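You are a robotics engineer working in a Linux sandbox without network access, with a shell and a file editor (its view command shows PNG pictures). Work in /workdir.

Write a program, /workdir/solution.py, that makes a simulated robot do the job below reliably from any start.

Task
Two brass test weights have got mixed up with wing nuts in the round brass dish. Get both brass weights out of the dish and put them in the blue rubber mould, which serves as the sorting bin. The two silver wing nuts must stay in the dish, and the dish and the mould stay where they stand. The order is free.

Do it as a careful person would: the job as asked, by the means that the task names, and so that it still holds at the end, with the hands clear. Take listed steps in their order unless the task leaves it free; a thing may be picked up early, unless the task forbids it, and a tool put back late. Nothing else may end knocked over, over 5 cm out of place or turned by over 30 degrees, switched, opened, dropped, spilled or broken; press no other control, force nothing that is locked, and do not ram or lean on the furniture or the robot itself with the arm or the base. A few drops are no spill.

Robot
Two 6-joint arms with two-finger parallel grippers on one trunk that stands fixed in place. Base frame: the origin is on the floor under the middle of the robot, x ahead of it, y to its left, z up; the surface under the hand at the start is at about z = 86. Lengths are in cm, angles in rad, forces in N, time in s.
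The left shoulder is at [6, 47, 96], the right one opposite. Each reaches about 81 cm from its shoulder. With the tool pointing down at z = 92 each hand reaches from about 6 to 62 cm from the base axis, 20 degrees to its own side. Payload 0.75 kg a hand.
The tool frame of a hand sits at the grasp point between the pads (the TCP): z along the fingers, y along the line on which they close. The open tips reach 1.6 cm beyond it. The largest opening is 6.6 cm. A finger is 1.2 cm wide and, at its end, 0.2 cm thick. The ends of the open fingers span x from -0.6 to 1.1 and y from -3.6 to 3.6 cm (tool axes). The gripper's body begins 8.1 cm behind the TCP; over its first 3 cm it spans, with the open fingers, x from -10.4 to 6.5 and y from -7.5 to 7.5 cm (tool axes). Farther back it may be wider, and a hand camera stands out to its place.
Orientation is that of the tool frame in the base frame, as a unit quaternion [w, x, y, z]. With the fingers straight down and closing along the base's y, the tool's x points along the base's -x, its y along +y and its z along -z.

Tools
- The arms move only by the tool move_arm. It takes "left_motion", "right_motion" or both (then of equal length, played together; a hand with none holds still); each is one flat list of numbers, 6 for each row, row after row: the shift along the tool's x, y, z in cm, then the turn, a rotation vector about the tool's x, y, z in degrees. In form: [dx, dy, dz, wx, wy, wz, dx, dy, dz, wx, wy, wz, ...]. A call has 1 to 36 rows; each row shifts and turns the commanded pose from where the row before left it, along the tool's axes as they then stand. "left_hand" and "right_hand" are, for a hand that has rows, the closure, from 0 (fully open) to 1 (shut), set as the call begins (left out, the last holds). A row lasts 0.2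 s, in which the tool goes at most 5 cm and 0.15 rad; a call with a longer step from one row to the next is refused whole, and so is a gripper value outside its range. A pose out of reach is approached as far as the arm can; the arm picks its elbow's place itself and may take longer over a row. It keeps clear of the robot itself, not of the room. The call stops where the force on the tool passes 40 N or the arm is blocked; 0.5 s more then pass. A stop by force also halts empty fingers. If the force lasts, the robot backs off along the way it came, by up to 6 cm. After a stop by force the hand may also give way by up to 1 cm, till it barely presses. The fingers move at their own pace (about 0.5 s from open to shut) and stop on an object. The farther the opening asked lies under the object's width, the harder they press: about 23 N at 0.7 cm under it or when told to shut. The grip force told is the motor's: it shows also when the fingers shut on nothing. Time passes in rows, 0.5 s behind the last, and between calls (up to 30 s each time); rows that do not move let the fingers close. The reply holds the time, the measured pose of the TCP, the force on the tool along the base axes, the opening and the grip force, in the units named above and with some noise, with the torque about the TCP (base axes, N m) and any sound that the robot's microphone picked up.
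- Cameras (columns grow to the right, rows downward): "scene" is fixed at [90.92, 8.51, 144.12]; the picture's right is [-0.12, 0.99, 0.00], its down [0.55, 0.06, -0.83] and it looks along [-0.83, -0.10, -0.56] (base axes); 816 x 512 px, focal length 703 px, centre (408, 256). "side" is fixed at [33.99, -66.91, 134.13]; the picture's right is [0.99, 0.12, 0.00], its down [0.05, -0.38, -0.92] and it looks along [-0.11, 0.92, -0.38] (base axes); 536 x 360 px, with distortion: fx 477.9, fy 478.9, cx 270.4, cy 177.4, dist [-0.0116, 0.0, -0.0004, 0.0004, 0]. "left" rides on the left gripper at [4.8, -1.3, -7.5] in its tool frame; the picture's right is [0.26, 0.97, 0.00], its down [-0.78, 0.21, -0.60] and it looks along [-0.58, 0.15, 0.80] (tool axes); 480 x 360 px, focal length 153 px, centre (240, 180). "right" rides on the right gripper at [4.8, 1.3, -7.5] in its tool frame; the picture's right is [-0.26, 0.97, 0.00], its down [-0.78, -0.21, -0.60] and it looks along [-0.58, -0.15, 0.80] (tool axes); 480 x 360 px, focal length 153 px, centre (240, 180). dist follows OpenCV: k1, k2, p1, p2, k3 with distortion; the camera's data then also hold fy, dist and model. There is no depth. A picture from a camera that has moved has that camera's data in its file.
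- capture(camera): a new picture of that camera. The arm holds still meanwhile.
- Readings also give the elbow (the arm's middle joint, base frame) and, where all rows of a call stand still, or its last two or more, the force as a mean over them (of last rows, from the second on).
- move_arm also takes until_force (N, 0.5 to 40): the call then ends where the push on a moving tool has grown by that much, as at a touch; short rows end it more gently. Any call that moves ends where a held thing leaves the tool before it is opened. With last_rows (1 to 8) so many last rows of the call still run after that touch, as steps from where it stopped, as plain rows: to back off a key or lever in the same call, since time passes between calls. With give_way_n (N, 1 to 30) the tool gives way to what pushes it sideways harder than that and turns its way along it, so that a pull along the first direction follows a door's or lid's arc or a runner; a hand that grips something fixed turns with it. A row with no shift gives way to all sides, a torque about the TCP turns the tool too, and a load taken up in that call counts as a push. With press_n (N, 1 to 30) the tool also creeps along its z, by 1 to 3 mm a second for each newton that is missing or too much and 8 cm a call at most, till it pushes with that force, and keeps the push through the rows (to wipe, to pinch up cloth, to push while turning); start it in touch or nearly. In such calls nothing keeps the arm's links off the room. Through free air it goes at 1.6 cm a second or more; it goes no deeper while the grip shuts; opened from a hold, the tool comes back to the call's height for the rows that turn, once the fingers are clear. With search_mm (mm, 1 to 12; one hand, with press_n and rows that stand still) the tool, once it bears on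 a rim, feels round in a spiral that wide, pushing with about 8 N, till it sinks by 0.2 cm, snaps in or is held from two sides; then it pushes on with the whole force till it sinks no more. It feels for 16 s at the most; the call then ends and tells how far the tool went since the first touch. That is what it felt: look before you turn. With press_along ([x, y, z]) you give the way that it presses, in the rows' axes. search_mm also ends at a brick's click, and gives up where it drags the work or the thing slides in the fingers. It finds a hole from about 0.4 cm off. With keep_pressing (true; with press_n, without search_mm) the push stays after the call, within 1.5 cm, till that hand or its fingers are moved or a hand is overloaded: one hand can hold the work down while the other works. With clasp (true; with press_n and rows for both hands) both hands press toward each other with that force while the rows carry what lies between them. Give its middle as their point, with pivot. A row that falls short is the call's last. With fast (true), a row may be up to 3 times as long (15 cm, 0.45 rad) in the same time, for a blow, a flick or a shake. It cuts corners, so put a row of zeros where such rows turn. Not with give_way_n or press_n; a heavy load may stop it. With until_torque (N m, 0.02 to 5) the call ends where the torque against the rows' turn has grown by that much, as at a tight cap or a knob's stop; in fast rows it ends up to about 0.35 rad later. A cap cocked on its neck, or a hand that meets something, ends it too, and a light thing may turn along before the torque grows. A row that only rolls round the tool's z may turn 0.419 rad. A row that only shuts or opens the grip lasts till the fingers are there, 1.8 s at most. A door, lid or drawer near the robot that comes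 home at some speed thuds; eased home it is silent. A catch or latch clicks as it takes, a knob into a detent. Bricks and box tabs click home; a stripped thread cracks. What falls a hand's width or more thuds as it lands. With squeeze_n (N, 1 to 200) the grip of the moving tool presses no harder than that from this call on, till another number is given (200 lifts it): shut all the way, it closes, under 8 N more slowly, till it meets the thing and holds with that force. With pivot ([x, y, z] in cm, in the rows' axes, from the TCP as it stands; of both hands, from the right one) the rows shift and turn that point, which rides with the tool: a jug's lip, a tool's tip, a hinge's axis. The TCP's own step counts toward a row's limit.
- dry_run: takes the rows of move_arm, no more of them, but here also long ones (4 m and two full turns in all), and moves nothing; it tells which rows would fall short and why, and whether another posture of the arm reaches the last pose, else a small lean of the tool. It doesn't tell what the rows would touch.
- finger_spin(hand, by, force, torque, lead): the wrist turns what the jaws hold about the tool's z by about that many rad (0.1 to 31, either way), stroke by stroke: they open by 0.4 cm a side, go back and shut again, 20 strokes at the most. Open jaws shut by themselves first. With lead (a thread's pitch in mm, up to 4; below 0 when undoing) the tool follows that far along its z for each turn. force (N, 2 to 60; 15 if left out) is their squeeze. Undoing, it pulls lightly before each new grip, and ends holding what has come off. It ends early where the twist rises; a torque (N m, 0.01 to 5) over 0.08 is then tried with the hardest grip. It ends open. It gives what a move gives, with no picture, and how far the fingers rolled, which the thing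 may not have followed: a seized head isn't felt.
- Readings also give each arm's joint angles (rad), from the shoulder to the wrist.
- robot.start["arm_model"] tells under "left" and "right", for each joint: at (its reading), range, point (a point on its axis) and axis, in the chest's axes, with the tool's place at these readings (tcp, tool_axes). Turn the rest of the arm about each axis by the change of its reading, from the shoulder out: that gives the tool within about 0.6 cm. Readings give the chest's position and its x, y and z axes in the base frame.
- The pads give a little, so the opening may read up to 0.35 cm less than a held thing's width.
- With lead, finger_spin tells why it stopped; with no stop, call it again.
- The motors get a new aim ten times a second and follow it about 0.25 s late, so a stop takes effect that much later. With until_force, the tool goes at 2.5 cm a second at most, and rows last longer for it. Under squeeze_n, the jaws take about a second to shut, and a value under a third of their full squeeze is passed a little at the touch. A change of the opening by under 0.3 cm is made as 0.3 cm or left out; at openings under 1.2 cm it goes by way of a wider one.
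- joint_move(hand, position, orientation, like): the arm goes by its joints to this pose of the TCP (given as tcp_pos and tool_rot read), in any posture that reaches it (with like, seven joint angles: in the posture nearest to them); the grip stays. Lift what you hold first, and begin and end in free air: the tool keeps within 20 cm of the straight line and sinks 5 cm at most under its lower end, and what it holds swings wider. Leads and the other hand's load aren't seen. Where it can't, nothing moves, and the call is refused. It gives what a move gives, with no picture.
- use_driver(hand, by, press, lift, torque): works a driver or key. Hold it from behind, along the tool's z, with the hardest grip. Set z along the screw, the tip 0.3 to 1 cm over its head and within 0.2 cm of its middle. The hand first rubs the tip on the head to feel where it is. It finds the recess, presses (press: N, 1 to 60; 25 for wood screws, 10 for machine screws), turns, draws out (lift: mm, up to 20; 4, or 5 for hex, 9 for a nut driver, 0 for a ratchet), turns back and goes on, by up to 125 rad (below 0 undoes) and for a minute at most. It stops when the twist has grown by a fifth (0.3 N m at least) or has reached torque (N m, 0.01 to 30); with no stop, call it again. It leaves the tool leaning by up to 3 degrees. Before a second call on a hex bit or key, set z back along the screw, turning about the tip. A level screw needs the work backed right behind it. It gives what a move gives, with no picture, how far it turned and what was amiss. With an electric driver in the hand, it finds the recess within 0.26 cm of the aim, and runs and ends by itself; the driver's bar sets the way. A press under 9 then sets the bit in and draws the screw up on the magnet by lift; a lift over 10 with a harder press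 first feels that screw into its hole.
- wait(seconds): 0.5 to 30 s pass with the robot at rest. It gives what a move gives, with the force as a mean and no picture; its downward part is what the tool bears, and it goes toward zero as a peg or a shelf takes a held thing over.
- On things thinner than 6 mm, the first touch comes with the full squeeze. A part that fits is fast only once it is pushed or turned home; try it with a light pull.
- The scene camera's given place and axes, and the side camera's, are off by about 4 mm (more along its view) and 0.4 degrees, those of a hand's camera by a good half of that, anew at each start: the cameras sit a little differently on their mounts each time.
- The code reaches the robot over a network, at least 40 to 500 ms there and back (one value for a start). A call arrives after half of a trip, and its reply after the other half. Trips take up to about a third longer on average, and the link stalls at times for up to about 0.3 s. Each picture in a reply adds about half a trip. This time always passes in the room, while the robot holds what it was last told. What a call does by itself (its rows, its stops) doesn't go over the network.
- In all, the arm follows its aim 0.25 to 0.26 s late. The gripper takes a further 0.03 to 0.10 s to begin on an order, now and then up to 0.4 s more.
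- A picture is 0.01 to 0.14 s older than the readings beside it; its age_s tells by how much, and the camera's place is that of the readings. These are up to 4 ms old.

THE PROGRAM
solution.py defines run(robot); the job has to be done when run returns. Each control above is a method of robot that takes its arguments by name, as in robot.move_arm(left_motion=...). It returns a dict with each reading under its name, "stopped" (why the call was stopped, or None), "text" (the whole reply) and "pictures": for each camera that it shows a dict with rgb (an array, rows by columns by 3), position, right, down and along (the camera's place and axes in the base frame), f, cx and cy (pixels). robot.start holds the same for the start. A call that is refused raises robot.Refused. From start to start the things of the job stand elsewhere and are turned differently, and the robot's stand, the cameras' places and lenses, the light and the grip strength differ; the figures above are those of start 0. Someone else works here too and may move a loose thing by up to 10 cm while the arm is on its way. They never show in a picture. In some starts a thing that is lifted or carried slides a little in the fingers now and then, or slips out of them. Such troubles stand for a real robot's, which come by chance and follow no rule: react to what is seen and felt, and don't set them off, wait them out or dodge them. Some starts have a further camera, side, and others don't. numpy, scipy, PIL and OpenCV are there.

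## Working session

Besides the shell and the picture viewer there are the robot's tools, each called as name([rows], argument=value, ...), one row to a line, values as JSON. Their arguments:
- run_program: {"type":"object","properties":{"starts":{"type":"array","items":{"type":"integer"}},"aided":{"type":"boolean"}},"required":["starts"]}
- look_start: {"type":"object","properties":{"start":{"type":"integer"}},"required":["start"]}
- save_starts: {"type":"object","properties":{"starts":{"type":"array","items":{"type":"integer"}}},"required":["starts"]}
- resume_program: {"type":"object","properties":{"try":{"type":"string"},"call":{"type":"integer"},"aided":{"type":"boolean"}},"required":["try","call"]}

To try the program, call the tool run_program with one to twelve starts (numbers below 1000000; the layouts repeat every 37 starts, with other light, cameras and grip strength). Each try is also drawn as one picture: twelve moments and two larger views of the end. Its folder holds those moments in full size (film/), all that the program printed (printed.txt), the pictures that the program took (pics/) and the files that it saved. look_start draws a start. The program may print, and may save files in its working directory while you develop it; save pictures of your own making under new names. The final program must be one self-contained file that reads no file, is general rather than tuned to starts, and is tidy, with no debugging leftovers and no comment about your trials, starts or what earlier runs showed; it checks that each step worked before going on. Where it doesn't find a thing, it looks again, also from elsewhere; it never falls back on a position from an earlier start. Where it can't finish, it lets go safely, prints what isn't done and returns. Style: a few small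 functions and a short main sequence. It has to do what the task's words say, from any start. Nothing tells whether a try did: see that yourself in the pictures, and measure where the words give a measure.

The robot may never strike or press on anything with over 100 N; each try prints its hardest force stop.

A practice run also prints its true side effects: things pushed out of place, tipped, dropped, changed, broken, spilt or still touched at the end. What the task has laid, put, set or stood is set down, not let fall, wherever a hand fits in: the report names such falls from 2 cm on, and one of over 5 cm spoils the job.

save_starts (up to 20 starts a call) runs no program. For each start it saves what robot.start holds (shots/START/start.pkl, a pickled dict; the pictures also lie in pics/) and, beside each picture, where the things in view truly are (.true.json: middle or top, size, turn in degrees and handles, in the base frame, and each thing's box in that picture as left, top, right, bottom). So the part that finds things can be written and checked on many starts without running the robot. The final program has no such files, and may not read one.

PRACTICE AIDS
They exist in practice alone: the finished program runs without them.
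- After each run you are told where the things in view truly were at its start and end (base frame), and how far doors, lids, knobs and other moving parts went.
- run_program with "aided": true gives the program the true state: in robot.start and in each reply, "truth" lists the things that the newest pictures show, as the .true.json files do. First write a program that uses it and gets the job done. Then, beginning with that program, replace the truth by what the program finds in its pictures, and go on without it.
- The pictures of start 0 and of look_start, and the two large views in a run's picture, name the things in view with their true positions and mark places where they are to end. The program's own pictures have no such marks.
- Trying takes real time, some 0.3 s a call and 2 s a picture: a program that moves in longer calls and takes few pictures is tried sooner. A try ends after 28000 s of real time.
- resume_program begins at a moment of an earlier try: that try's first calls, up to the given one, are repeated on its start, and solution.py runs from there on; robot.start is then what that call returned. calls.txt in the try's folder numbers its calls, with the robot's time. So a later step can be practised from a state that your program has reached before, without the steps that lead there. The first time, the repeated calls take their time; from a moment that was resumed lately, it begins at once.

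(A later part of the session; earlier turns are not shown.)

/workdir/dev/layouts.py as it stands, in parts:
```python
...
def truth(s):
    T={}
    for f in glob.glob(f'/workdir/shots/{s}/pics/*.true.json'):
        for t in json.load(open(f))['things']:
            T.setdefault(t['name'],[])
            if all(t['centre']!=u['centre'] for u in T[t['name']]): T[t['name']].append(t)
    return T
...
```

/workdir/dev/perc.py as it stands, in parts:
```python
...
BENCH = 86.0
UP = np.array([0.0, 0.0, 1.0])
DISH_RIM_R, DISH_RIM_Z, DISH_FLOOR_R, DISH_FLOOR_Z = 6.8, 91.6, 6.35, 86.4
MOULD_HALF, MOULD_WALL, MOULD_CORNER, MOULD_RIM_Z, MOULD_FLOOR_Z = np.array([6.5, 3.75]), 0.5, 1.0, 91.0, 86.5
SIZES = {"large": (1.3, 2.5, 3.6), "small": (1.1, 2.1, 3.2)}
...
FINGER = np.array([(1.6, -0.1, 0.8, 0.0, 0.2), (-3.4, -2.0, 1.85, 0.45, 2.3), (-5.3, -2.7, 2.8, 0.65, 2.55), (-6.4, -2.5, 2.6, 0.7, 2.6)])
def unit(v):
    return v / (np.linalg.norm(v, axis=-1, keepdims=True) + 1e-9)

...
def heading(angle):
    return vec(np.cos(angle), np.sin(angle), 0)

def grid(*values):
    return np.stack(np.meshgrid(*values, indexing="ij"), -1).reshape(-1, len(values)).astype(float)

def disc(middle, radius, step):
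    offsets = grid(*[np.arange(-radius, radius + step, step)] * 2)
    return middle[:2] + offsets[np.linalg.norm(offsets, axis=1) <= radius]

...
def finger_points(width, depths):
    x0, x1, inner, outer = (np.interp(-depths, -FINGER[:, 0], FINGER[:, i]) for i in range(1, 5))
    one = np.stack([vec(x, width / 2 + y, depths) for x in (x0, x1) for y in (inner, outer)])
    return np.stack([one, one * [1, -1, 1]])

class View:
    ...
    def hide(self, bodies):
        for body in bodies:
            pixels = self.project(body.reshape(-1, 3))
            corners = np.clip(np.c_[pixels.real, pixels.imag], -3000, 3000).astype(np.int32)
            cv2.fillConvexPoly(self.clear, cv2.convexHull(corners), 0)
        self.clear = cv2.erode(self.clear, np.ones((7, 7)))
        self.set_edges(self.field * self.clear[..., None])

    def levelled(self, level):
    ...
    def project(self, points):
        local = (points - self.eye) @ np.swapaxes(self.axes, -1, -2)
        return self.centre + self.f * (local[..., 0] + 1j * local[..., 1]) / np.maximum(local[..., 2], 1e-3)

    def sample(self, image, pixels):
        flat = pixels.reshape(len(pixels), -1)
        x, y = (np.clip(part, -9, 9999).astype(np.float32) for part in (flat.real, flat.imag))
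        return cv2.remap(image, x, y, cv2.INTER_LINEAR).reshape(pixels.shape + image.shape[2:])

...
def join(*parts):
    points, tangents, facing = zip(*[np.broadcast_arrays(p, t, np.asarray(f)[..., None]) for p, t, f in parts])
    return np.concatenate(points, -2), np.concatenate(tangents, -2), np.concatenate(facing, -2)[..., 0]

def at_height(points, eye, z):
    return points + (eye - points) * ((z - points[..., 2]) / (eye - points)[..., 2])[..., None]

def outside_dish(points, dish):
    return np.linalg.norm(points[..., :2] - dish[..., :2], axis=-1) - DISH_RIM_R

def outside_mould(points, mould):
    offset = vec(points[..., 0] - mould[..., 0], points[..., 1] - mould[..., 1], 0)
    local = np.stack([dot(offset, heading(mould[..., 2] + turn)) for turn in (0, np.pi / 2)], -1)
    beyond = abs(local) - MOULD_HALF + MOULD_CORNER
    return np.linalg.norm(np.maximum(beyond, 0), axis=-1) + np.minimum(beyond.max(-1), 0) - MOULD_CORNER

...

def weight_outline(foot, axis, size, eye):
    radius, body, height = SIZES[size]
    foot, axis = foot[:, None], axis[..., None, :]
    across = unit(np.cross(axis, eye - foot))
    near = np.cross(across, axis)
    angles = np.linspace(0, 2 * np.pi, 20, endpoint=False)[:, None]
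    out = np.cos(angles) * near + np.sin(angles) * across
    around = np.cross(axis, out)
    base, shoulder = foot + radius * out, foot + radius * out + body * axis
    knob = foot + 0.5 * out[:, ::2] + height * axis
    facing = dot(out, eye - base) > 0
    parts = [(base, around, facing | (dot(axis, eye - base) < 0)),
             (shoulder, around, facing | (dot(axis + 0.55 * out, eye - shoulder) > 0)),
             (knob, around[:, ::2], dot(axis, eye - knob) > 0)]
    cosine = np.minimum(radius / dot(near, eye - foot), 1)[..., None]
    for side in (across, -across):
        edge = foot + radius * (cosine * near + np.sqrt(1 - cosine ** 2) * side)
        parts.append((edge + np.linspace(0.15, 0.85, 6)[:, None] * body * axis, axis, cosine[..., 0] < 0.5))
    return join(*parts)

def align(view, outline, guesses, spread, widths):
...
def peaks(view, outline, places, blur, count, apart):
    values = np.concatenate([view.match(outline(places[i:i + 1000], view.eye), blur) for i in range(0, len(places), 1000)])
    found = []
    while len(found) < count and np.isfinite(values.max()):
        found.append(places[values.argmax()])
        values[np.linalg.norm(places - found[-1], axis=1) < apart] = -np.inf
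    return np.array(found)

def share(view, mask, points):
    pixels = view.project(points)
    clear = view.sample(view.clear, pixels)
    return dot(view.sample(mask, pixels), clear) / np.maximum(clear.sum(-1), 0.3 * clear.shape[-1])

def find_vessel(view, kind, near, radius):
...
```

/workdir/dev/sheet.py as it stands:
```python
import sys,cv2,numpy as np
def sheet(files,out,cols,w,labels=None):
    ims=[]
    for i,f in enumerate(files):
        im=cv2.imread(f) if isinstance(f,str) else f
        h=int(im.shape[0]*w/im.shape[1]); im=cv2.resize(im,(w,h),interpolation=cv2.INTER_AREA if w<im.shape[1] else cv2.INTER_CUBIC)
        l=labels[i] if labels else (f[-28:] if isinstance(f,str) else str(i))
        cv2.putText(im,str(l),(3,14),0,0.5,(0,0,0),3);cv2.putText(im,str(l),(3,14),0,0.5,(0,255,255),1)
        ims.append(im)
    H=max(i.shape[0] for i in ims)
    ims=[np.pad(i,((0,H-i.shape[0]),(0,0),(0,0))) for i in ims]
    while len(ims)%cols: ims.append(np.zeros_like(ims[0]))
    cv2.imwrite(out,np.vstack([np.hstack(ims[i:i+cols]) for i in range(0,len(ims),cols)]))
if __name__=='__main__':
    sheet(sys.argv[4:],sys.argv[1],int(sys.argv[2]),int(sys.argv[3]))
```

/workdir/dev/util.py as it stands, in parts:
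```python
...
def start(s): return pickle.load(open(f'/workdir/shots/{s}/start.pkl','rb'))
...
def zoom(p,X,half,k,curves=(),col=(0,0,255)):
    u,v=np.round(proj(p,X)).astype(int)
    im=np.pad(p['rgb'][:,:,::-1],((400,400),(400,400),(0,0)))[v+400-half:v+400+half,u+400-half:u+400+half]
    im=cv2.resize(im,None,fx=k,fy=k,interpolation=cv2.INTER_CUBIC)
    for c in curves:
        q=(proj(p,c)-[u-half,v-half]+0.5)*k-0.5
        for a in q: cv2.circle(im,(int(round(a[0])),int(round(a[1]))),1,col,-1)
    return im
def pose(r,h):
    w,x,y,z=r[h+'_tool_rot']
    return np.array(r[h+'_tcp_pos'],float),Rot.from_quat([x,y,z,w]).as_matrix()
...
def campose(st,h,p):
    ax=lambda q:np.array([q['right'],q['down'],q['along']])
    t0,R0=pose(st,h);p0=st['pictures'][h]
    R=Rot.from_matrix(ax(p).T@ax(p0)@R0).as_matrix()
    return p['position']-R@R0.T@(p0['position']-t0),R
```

View /workdir/dev/a.png

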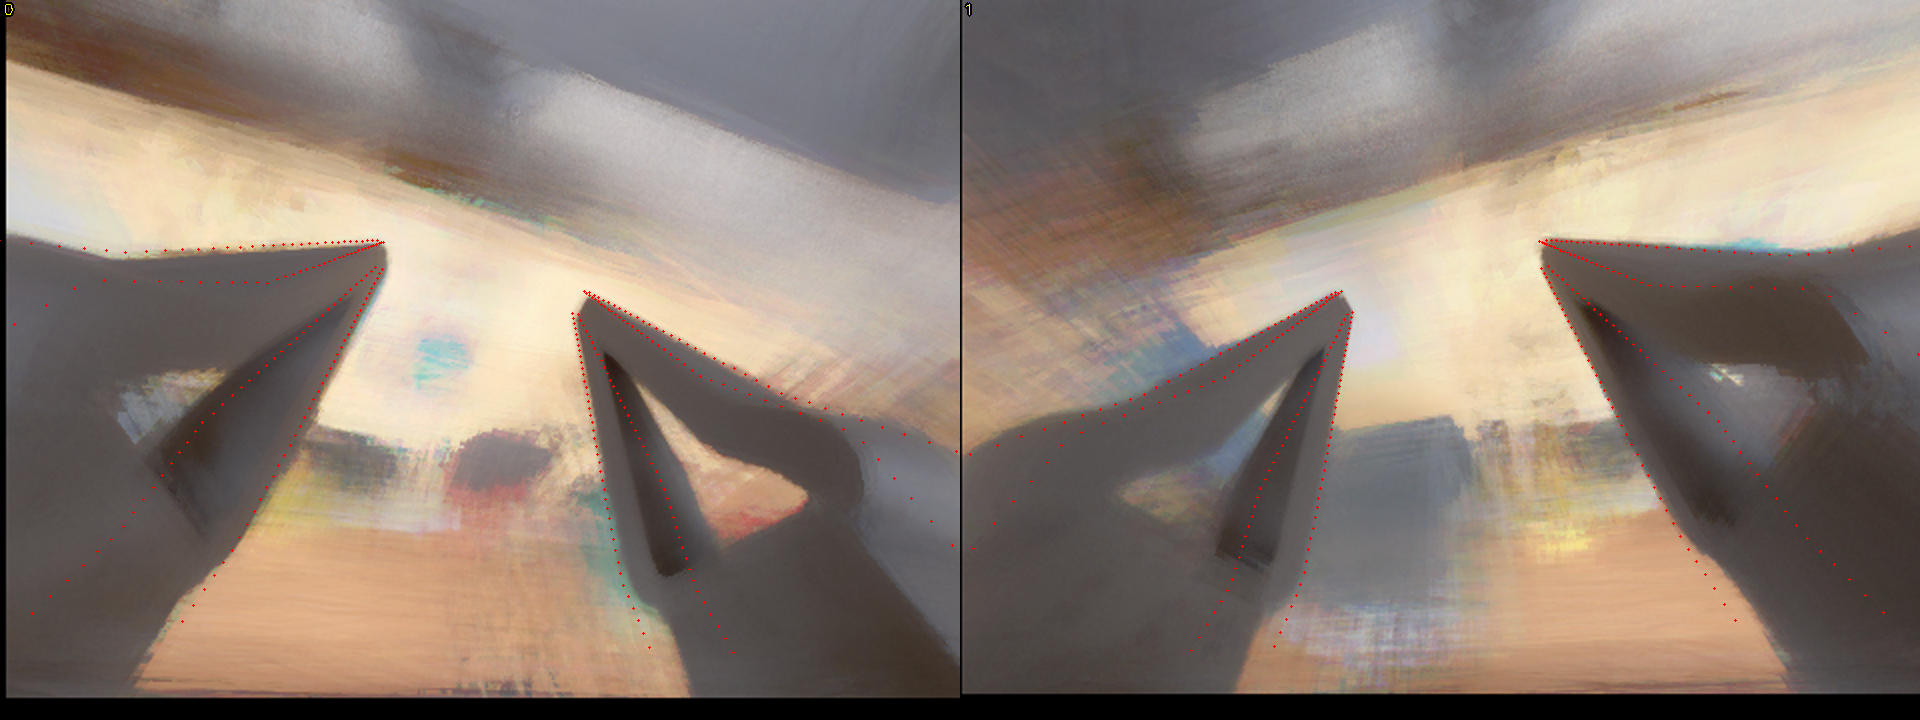

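```bash
cd /workdir/dev; cat >> perc.py <<'E'

def mount_error(view, tcp, rot, width):
    corners = finger_points(width, np.linspace(1.4, -2.0, 12))[:, ::2]
    ends = finger_points(width, FINGER[:1, 0])[:, ::2, 0]
    tips = ends[:, :1] + np.linspace(0.2, 0.8, 4)[:, None] * (ends[:, 1:] - ends[:, :1])
    lines = [*corners.reshape(4, -1, 3), *tips]
    def outline(shifts, eye):
        return join(*[(tcp + (line - shifts[:, None]) @ rot.T, rot @ unit(line[-1] - line[0]), True) for line in lines])
    guesses = grid(*[(-0.2, 0, 0.2)] * 3)
    states, scores = align(view, outline, guesses, np.r_[[1e-4] * 3, [0.3] * 3], (4, 3, 2, 2, 1.5, 1, 1, 1))
    return states[scores.argmax(), 3:], scores.max()
E
cat > t5.py <<'E'
from util import *
from perc import *
np.set_printoptions(precision=2,suppress=True,linewidth=200)
for h in ('left','right'):
    A=[]
    for s in range(37):
        st=start(s);v=View(st['pictures'][h]);t,R=pose(st,h)
        d,sc=mount_error(v,t,R,st[h+'_gripper_width']);A.append(np.r_[d,sc])
    A=np.array(A);print(h,A.mean(0),A.std(0),A.min(0),A.max(0))
for s in (0,1,2,7,10,24):
    D=pickle.load(open(f'../runs/005_start{s}/log.pkl','rb'));A={'left':[],'right':[]}
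    for e in D['log']:
        if e['kind']=='move': last=e['r']
        elif e['hand']!='scene':
            h=e['hand'];p=e['r']['pictures'][h];t,R=campose(D['start'],h,p)
            d,sc=mount_error(View(p),t,R,last[h+'_gripper_width']);A[h].append(np.r_[d,sc])
    for h in A:
        if A[h]:
            st=D['start'];print(s,h,np.mean(A[h],0),np.std(A[h],0),mount_error(View(st['pictures'][h]),*pose(st,h),6.6)[0])
E
python3 t5.py
```

```text
left [-0.06 -0.14 -0.06  0.98] [0.16 0.15 0.23 0.04] [-0.39 -0.6  -0.64  0.88] [0.35 0.14 0.51 1.03]
right [-0.12 -0.03 -0.03  0.98] [0.18 0.13 0.24 0.04] [-0.41 -0.27 -0.51  0.88] [0.3  0.22 0.46 1.07]
0 left [-0.13 -0.07  0.06  1.06] [0.   0.01 0.03 0.03] [-0.2  -0.07 -0.16]
0 right [-0.27 -0.18  0.25  0.99] [0.02 0.01 0.08 0.03] [-0.34 -0.2   0.14]
1 left [-0.19 -0.08 -0.26  0.94] [0.02 0.01 0.08 0.06] [-0.16 -0.1  -0.36]
1 right [-0.18 -0.03 -0.02  0.99] [0.02 0.01 0.04 0.07] [-0.26 -0.04 -0.1 ]
2 left [-0.18 -0.13  0.02  0.96] [0.05 0.01 0.15 0.04] [-0.22 -0.15 -0.13]
2 right [-0.19  0.07  0.41  0.88] [0.01 0.   0.02 0.07] [-0.22  0.08  0.36]
7 right [0.21 0.07 0.27 0.92] [0.02 0.01 0.06 0.1 ] [0.1  0.08 0.05]
10 left [-0.18 -0.08  0.18  0.97] [0.01 0.   0.02 0.03] [-0.27 -0.09 -0.08]
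10 right [-0.27  0.14  0.21  0.86] [0.03 0.   0.08 0.05] [-0.33  0.14  0.08]
24 left [ 0.09 -0.25  0.08  0.92] [0.02 0.01 0.04 0.08] [ 0.08 -0.25  0.07]
```

```bash
cd /workdir/dev; python3 - <<'E'
s=open('perc.py').read()
s=s.replace('''def weight_outline(foot, axis, size, eye):
    radius, body, height = SIZES[size]
    foot, axis = foot[:, None], axis[..., None, :]
''','''def weight_outline(poses, eye, size):
    radius, body, height = SIZES[size]
    axis = unit(poses[:, None, 3:])
    foot = poses[:, None, :3] - body / 2 * axis
''')
s+='''

@dataclass
class Weight:
    size: str
    middle: np.ndarray
    axis: np.ndarray
    score: float = 0.0

def floor_under(points, dish, mould):
    return np.select([outside_dish(points, dish) < 0, outside_mould(points, mould) < 0], [DISH_FLOOR_Z, MOULD_FLOOR_Z], BENCH)

def in_sight(points, eye, dish, mould):
    return (((outside_dish(points, dish) < 0) == (outside_dish(at_height(points, eye, DISH_RIM_Z), dish) < -0.1))
            & ((outside_mould(points, mould) < 0) == (outside_mould(at_height(points, eye, MOULD_RIM_Z), mould) < -MOULD_WALL)))

def resting_poses(near, reach, size, lying, dish, mould):
    radius, body, _ = SIZES[size]
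    places = disc(near, reach, 0.4 if lying else 0.25)
    places = places[(abs(outside_dish(places, dish)) > radius) & (abs(outside_mould(places, mould)) > radius)]
    middles = np.c_[places, floor_under(places, dish, mould) + (radius if lying else body / 2)]
    axes = heading(np.arange(0, 2 * np.pi, np.pi / 9)) if lying else UP[None]
    return np.c_[np.repeat(middles, len(axes), 0), np.tile(axes, (len(middles), 1))]

def find_weights(view, near, reach, dish, mould):
    found = []
    for size, (radius, body, height) in SIZES.items():
        def outline(poses, eye):
            points, tangents, facing = weight_outline(poses, eye, size)
            return points, tangents, facing & in_sight(points, eye, dish, mould)
        bulk = 0.6 * radius * grid(*[(-1, 0, 1)] * 3)
        for lying in (False, True):
            poses = resting_poses(near, reach, size, lying, dish, mould)
            poses = poses[view.sample(view.brass, view.project(poses[:, :3])[None])[0] > 0.5] if 0 else poses
            guesses = peaks(view, outline, poses, 2, 12, 0.6)
            spread = np.r_[[1e-4] * 3, 0.5, 0.5, 0.1, [0.2 if lying else 0.02] * 3]
            states, scores = align(view, outline, guesses, spread, (2, 2, 1.5, 1.5, 1, 1, 1))
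            for state, score in zip(states, scores):
                w = Weight(size, state[3:6], unit(state[6:]), score)
                w.hsv = np.median(view.sample(view.hsv, view.project(w.middle + bulk)[None])[0], 0)
                w.brass = share(view, view.brass, (w.middle + bulk)[None])[0]
                found.append(w)
    kept = []
    for weight in sorted(found, key=lambda w: -w.score):
        if all(np.linalg.norm(weight.middle - other.middle) > 2.0 for other in kept):
            kept.append(weight)
    return kept, found

def hand_view(picture, tcp, rot, width, shift, level):
    view = View(picture)
    view.eye, view.tcp, view.slack = view.eye + rot @ shift, tcp, np.array([0.5, 0.05, 0.05])
    view.hide(tcp + finger_points(width, FINGER[:, 0]) @ rot.T)
    return view.levelled(level)
'''
open('perc.py','w').write(s)
E
cat > t6.py <<'E'
from util import *
from perc import *
import time
np.set_printoptions(precision=2,suppress=True,linewidth=200)
for s in (0,1,2,7,10,24):
    D=pickle.load(open(f'../runs/005_start{s}/log.pkl','rb'));T=truth(s);st=D['start']
    W={k:np.array(T[n][0]['centre'][:2]) for k,n in(('large','large test weight'),('small','middle test weight'))}
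    c=(W['large']+W['small'])/2;B=np.r_[T['soap mould'][0]['centre'][:2],np.radians(T['soap mould'][0]['yaw'])]
    sh={h:mount_error(View(st['pictures'][h]),*pose(st,h),6.6)[0] for h in('left','right')};lv={h:np.zeros(3) for h in sh};i=-1
    for e in D['log']:
        if e['kind']=='move': last=e['r'];continue
        h=e['hand']
        if h=='scene':continue
        i+=1;t=time.time()
        p=e['r']['pictures'][h];tcp,R=campose(st,h,p);v=hand_view(p,tcp,R,last[h+'_gripper_width'],sh[h],lv[h])
        g=c if e['tag']=='dish' else B
        x,u,val=find_vessel(v,e['tag'],g,12)
        if x is None: print(s,i,'none');continue
        lv[h]=u.level
        o=f"{s} {i:2d} {h[0]} z{tcp[2]:4.0f} p{np.degrees(np.arccos(-R[2,2])):3.0f} dz {u.level[0]:5.2f} {np.degrees(u.level[1:]).round(1)} d {(x[:2]-g[:2]).round(1)} {val:.2f}"
        if e['tag']=='dish':
            ws,_=find_weights(u,x,5.5,x,B)
            for w in ws[:4]:
                err=np.linalg.norm(w.middle[:2]-x-(W[w.size]-c))
                o+=f" |{w.size[0]}{'U' if w.axis[2]>.7 else 'L'} {err:.1f} {w.score:.2f} b{w.brass:.1f}"
        if e['tag']=='dish' or i in(9,12):print(o)
print(time.time()-t)
E
time python3 t6.py
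```

```text
0  0 r z 105 p  8 dz  0.01 [-2.4 -2.4] d [0.4 0.6] 1.13 |sL 0.4 0.80 b0.6 |lU 0.3 0.78 b0.8 |lL 4.1 0.55 b0.8 |lL 3.3 0.50 b0.0
0  1 r z 100 p  8 dz -0.17 [-3.1 -3.4] d [0.6 0.1] 1.07 |lU 0.3 0.93 b1.0 |sL 0.3 0.84 b0.9 |lL 3.7 0.64 b0.0 |lL 3.0 0.63 b0.1
0  2 r z  96 p 13 dz -0.05 [-4.9 -2. ] d [ 0.1 -0.4] 1.08 |lU 0.4 0.93 b1.0 |sU 0.3 0.81 b0.9 |lL 6.5 0.78 b0.2 |lL 2.9 0.65 b0.2
0  3 r z  94 p 14 dz -0.02 [-4.6 -1.9] d [ 0.2 -0.4] 1.06 |lU 0.4 0.84 b1.0 |sL 0.5 0.80 b0.9 |sL 5.3 0.62 b0.3 |lL 3.0 0.61 b0.0
0  4 r z  98 p 13 dz -0.01 [-4.5 -2.6] d [ 0.4 -0.4] 1.02 |sU 0.3 0.82 b0.5 |lU 0.4 0.79 b1.0 |lL 2.9 0.64 b0.0 |lL 6.9 0.53 b0.1
0  5 r z 100 p  2 dz -0.09 [-4.2 -1. ] d [-0.4  0.1] 1.15 |lU 0.3 0.77 b1.0 |sL 2.3 0.52 b1.0 |lL 6.3 0.48 b0.1 |sL 4.0 0.48 b0.4
0  6 r z  98 p  3 dz -0.15 [-3.5 -0.7] d [-0.5  0.3] 1.11 |lU 0.3 0.80 b1.0 |lL 7.6 0.64 b1.0 |sU 0.3 0.58 b1.0 |sL 2.0 0.54 b1.0
0  7 r z  93 p  2 dz -0.23 [-3.5 -1.4] d [-0.3  0.3] 1.06 |sU 0.3 0.77 b1.0 |lU 0.4 0.70 b0.9 |lL 7.5 0.63 b1.0 |sL 2.0 0.61 b0.9
0  8 r z  97 p  1 dz -0.12 [-4.1 -1.1] d [-0.3  0.1] 1.11 |lU 0.3 0.93 b1.0 |lL 6.2 0.56 b0.3 |sL 5.0 0.54 b0.4 |sU 0.3 0.52 b1.0
0  9 l z 105 p  8 dz  0.03 [2.1 1.3] d [-0.3 -0.2] 1.15
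0 12 l z  95 p  4 dz -0.01 [2.4 2.3] d [-0.3 -0.2] 1.13
1  0 r z 105 p  8 dz  0.03 [-0.4  0. ] d [0.6 0.7] 1.17 |lU 0.1 0.82 b0.6 |sL 0.2 0.79 b0.8 |lL 2.9 0.53 b0.0 |sU 5.3 0.43 b0.4
1  1 r z 101 p  6 dz -0.08 [-0.5 -0.3] d [0.5 0.6] 1.12 |lU 0.1 0.95 b0.7 |sL 0.2 0.79 b0.9 |lL 6.9 0.65 b0.1 |sL 8.5 0.60 b1.0
1  2 r z  96 p 13 dz -0.34 [-0.8 -0.3] d [0.3 0.5] 1.04 |lU 0.1 0.98 b0.8 |sL 2.0 0.90 b0.0 |sU 0.2 0.82 b0.8 |sL 7.7 0.70 b0.3
1  3 r z  94 p 15 dz -0.38 [0.3 0.4] d [0.1 0.7] 1.06 |lU 0.1 0.92 b0.9 |sL 1.9 0.87 b0.1 |sU 0.2 0.81 b0.8 |sL 7.5 0.74 b0.1
1  4 r z  98 p 14 dz -0.28 [-0.8  0.2] d [0.3 0.5] 1.05 |lU 0.1 0.85 b0.9 |sU 0.1 0.82 b0.5 |sL 2.0 0.71 b0.1 |sL 7.6 0.69 b0.0
1  5 r z 100 p  3 dz -0.05 [-1.4  2.3] d [-0.4  0.4] 1.18 |lU 0.2 0.92 b0.9 |sU 0.2 0.77 b1.0 |sL 2.0 0.56 b0.6 |lL 5.5 0.54 b0.5
1  6 r z  95 p 12 dz -0.26 [-1.3  1.6] d [-0.2  0.5] 1.14 |sU 0.2 0.76 b1.0 |lU 0.1 0.71 b1.0 |sL 3.7 0.65 b1.0 |sL 2.1 0.52 b0.3
1  7 r z  94 p 13 dz -0.28 [-1.2  1.6] d [-0.2  0.5] 1.17 |sU 0.2 0.86 b0.9 |sL 3.7 0.71 b1.0 |lU 0.1 0.57 b1.0 |sL 2.0 0.56 b0.3
1  8 r z  97 p 12 dz -0.20 [-2.4  0.4] d [0.1 0.2] 1.14 |sU 0.1 0.87 b0.9 |lU 0.2 0.78 b1.0 |sL 2.0 0.61 b0.0 |sL 8.1 0.55 b1.0
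1  9 l z 105 p 30 dz  0.59 [-0.9  1.8] d [0.1 0. ] 1.11
1 12 l z  95 p 33 dz  0.59 [-1.6  2.8] d [ 0.  -0.4] 1.07
2  0 r z 105 p 18 dz  0.02 [1.2 0.1] d [0.6 0.4] 1.12 |lU 0.1 1.01 b0.5 |sU 0.0 0.79 b0.3 |lL 2.6 0.63 b0.0 |sL 7.5 0.59 b0.0
2  1 r z 100 p 13 dz -0.06 [1.2 0.1] d [0.4 0.3] 1.16 |lU 0.1 0.92 b0.6 |sU 0.0 0.82 b0.6 |lL 2.6 0.63 b0.0 |sU 8.0 0.36 b0.1
2  2 r z  98 p 12 dz  0.12 [-0.6  0.9] d [ 0.2 -0.2] 1.12 |sU 0.1 0.93 b0.7 |lU 0.1 0.89 b0.7 |lL 3.2 0.71 b0.0 |sL 7.4 0.65 b0.0
2  3 r z  94 p 12 dz  0.05 [-0.2  0.9] d [ 0.1 -0. ] 1.08 |lU 0.1 0.97 b0.8 |sU 0.1 0.89 b0.8 |lL 2.5 0.70 b0.0 |lL 5.1 0.67 b0.0
2  4 r z  97 p 10 dz  0.17 [-0.4  0.3] d [ 0.5 -0.1] 1.03 |lU 0.1 0.90 b0.5 |sU 0.1 0.84 b0.7 |sL 7.5 0.69 b0.0 |sU 7.1 0.42 b0.0
2  5 r z 100 p 31 dz  0.28 [-0.4  1.9] d [-0.1  0.2] 1.17 |sU 0.1 0.93 b0.6 |lL 5.4 0.52 b0.0 |sU 6.4 0.48 b0.8 |sL 3.3 0.45 b0.0
2  6 r z  97 p 30 dz  0.06 [-0.7 -0.1] d [ 0.3 -0.1] 1.19 |sU 0.1 0.89 b0.8 |lL 5.0 0.59 b0.0 |sU 3.1 0.54 b0.0 |sL 6.0 0.53 b0.8
2  7 r z  94 p 30 dz  0.03 [ 0.3 -0.7] d [0.3 0.1] 1.09 |sU 0.1 1.00 b0.8 |sL 6.0 0.54 b0.9 |lL 4.7 0.53 b0.4 |sL 2.3 0.49 b0.0
2  8 r z  97 p 29 dz  0.04 [-1.   0.6] d [ 0.1 -0.2] 1.11 |sU 0.1 0.94 b0.6 |lU 0.2 0.55 b0.7 |lL 4.0 0.52 b0.5 |lL 6.2 0.47 b0.5
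2  9 l z 105 p  8 dz  0.25 [1.2 0.2] d [-0.   0.1] 1.14
2 12 l z  94 p  4 dz  0.09 [-0.1  1. ] d [ 0. -0.] 1.13
7  0 r z 105 p 21 dz -0.23 [ 0.2 -0.7] d [0.5 0.1] 1.08 |lU 0.2 1.02 b0.7 |sU 0.0 0.88 b0.3 |lL 2.5 0.74 b0.1 |sU 6.4 0.38 b0.0
7  1 r z 100 p 15 dz -0.33 [ 1.4 -0.6] d [0.4 0.2] 1.13 |lU 0.2 1.04 b0.8 |sU 0.1 0.97 b0.5 |sL 8.3 0.69 b0.0 |sU 6.2 0.44 b0.0
7  2 r z  97 p 16 dz -0.34 [ 1.7 -0.7] d [0.3 0.3] 1.08 |lU 0.2 1.05 b0.8 |sU 0.1 1.00 b0.7 |sL 8.3 0.70 b0.0 |lL 2.3 0.50 b0.8
7  3 r z  94 p 15 dz -0.42 [ 0.9 -0.7] d [0.2 0. ] 0.98 |lU 0.1 0.92 b0.8 |sL 8.6 0.83 b0.2 |lL 5.3 0.48 b0.0 |sU 0.1 0.47 b0.6
7  4 r z  97 p 14 dz -0.32 [ 1.2 -0.3] d [0.3 0.2] 1.07 |lU 0.1 0.95 b0.8 |sL 8.3 0.79 b0.1 |sU 5.4 0.36 b0.0 |sU 6.0 0.35 b0.0
7  5 r z 100 p 33 dz -0.43 [-1.   0.2] d [ 0.1 -0.3] 1.12 |sU 0.1 0.96 b0.5 |lL 5.6 0.64 b0.0 |lL 4.2 0.62 b0.0 |lL 6.7 0.53 b0.0
7  6 r z  97 p 32 dz -0.32 [0.1 0.1] d [0.3 0. ] 1.14 |sU 0.1 1.00 b0.6 |sL 6.4 0.73 b0.0 |lL 5.3 0.68 b0.0 |lL 6.6 0.50 b0.0
7  7 r z  94 p 32 dz -0.29 [0.5 0.3] d [0.3 0.1] 1.02 |sU 0.1 1.01 b0.6 |sL 2.0 0.58 b0.0 |sL 2.5 0.55 b0.0 |lL 3.9 0.51 b0.0
7  8 r z  97 p 31 dz -0.39 [-0.6  1.7] d [-0.2 -0.2] 1.06 |sU 0.1 0.98 b0.5 |lU 0.2 0.83 b0.4 |sL 7.0 0.56 b0.0 |lL 6.6 0.48 b0.0
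7  9 r z 105 p 47 dz -0.32 [-1.2  0.9] d [-0.5 -0.6] 1.10
7 12 r z  94 p 51 dz -0.23 [-2.3  0.8] d [-0.3 -0.4] 1.05
10  0 r z 105 p 34 dz -0.49 [-2.3  1.4] d [0.  0.5] 1.07 |lU 0.2 1.07 b0.5 |sU 0.1 0.87 b0.3 |lL 2.7 0.74 b0.0 |lL 2.5 0.69 b0.0
10  1 r z 101 p 29 dz -0.57 [-3.2  0.7] d [0.3 0.2] 1.06 |lU 0.2 1.03 b0.7 |sU 0.1 0.84 b0.4 |lL 2.6 0.58 b0.0 |lU 2.6 0.46 b0.2
10  2 r z  97 p 27 dz -0.74 [-2.7  0.4] d [0.2 0.3] 1.00 |lU 0.1 0.89 b0.7 |sL 8.1 0.81 b0.2 |sU 0.1 0.81 b0.5 |sL 6.9 0.71 b0.0
10  3 r z  94 p 28 dz -0.79 [-3.3  0.1] d [0.1 0.1] 0.95 |sU 0.1 0.93 b0.7 |lU 0.1 0.86 b0.7 |sL 7.5 0.61 b0.2 |lL 5.1 0.49 b0.0
10  4 r z  97 p 26 dz -0.82 [-3.2  0.2] d [ 0.1 -0.1] 1.04 |sU 0.1 0.81 b0.5 |lU 0.2 0.75 b0.3 |sL 6.0 0.58 b0.0 |lL 4.5 0.52 b0.5
10  5 r z 100 p 48 dz -0.73 [-4.2 -0.2] d [-0.  -0.1] 1.06 |sU 0.0 0.90 b0.7 |sL 2.1 0.75 b0.0 |sL 4.9 0.70 b0.2 |sU 2.3 0.42 b0.0
10  6 r z  97 p 48 dz -0.77 [-4.3  0. ] d [-0.2 -0.2] 1.01 |sU 0.1 0.81 b0.7 |sL 2.2 0.80 b0.0 |sL 5.3 0.63 b0.1 |sL 2.1 0.59 b0.1
10  7 r z  94 p 49 dz -0.71 [-3.7 -0.1] d [-0.1  0. ] 0.99 |sU 0.1 1.02 b0.7 |sL 2.7 0.67 b0.0 |lL 3.4 0.65 b0.0 |lL 2.5 0.57 b0.3
10  8 r z  96 p 46 dz -0.75 [-4.  -0.3] d [-0.1 -0.1] 1.07 |sU 0.0 0.96 b0.6 |lL 6.1 0.68 b0.0 |lU 0.3 0.57 b0.1 |lL 2.0 0.55 b0.1
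10  9 l z 105 p 20 dz  0.37 [-0.8  1.1] d [0.3 0.5] 1.13
10 12 l z  95 p 21 dz  0.26 [-1.4  1.5] d [ 0.1 -0.1] 1.12
24  0 l z 105 p  8 dz  0.31 [-2.1 -0.4] d [ 1.  -0.1] 1.16 |sU 0.1 0.88 b0.9 |lU 0.2 0.84 b0.9 |sU 6.0 0.41 b0.4 |lU 6.7 0.40 b1.0
24  1 l z 100 p  5 dz  0.11 [-1.  -0.1] d [1.  0.3] 1.09 |sL 0.5 0.92 b1.0 |lU 0.2 0.90 b1.0 |sU 8.6 0.48 b0.1 |sU 5.7 0.41 b0.1
24  2 l z  95 p  8 dz  0.26 [-4.   2.2] d [ 0.4 -0.4] 1.13 |sU 0.1 1.07 b1.0 |lU 0.2 0.88 b1.0 |sL 8.0 0.80 b1.0 |lL 3.7 0.71 b0.0
24  3 l z  92 p  9 dz  0.20 [-0.4  1.7] d [0.6 0.3] 1.01 |lU 0.3 0.91 b1.0 |sL 0.7 0.88 b1.0 |sL 5.6 0.58 b0.0 |lL 6.3 0.53 b0.3
24  4 l z  97 p  9 dz  0.16 [-0.7  1. ] d [0.7 0.3] 1.13 |sU 0.2 1.02 b0.9 |sL 6.9 0.85 b1.0 |lL 5.5 0.63 b0.0 |sU 8.9 0.51 b0.1
24  5 l z 100 p  5 dz  0.47 [-1.1  0.3] d [0.5 0.4] 1.10 |lU 0.1 0.97 b0.9 |sU 0.2 0.86 b1.0 |sL 2.1 0.56 b1.0 |lU 6.5 0.37 b1.0
24  6 l z  97 p  3 dz  0.44 [-1.2  0.3] d [0.4 0.3] 1.07 |lU 0.1 1.02 b1.0 |sU 0.2 0.88 b1.0 |sL 5.9 0.53 b0.9 |sL 5.5 0.45 b0.8
24  7 l z  94 p  4 dz  0.35 [-1.6  0.4] d [0.3 0.3] 0.95 |lU 0.1 1.00 b1.0 |sU 0.2 0.92 b1.0 |sL 2.3 0.54 b1.0 |lL 5.4 0.48 b0.0
24  8 l z  97 p  2 dz  0.40 [-1.4  0.4] d [0.3 0.3] 1.07 |lU 0.1 1.00 b1.0 |sU 0.3 0.95 b0.8 |sL 5.3 0.66 b1.0 |sU 5.0 0.45 b0.1
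24  9 l z 105 p  8 dz  0.47 [-1.9  1.1] d [0.2 0.3] 1.16
24 12 l z  95 p  3 dz  0.21 [-2.4  0.7] d [0.2 0.1] 1.11
0.18070054054260254
real	1m0.030s
user	0m59.549s
sys	0m0.724s
```

```bash
cd /workdir/dev; cat > data.py <<'E'
from util import *
from perc import *
def dish_views(starts=(0,1,2,7,10,24),only=None):
  for s in starts:
    D=pickle.load(open(f'../runs/005_start{s}/log.pkl','rb'));T=truth(s);st=D['start']
    W={k:np.array(T[n][0]['centre'][:2]) for k,n in(('large','large test weight'),('small','middle test weight'))}
    c=(W['large']+W['small'])/2;B=np.r_[T['soap mould'][0]['centre'][:2],np.radians(T['soap mould'][0]['yaw'])]
    sh={h:mount_error(View(st['pictures'][h]),*pose(st,h),6.6)[0] for h in('left','right')};lv={h:np.zeros(3) for h in sh};i=-1
    for e in D['log']:
        if e['kind']=='move': last=e['r'];continue
        h=e['hand']
        if h=='scene':continue
        i+=1
        if e['tag']!='dish' or (only and i not in only): continue
        p=e['r']['pictures'][h];tcp,R=campose(st,h,p);v=hand_view(p,tcp,R,last[h+'_gripper_width'],sh[h],lv[h])
        x,u,val=find_vessel(v,'dish',c,12);lv[h]=u.level
        yield s,i,u,x,B,{k:W[k]-c+x for k in W}
def vz(u,X,half,k,outl=(),gamma=1):
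    q=dict(rgb=u.rgb,position=u.eye,right=u.axes[0],down=u.axes[1],along=u.axes[2],f=u.f,cx=u.centre.real,cy=u.centre.imag)
    return zoom(q,X,half,k,[P[0][V[0]>0] for P,_,V in outl],(255,0,255))
E
cat > v5.py <<'E'
from data import *
ims=[];L=[]
for s,i,u,x,B,W in dish_views((0,2,7,24),(3,4,7)):
    ws,_=find_weights(u,x,5.5,x,B)
    ims.append(vz(u,np.r_[x,87],80,4,[weight_outline(np.r_[w.middle,w.axis][None],u.eye,w.size) for w in ws[:3]]));L.append(f'{s} {i}')
sheet(ims,'a.png',4,490,L)
E
python3 v5.py
```

```text
(no output)
```

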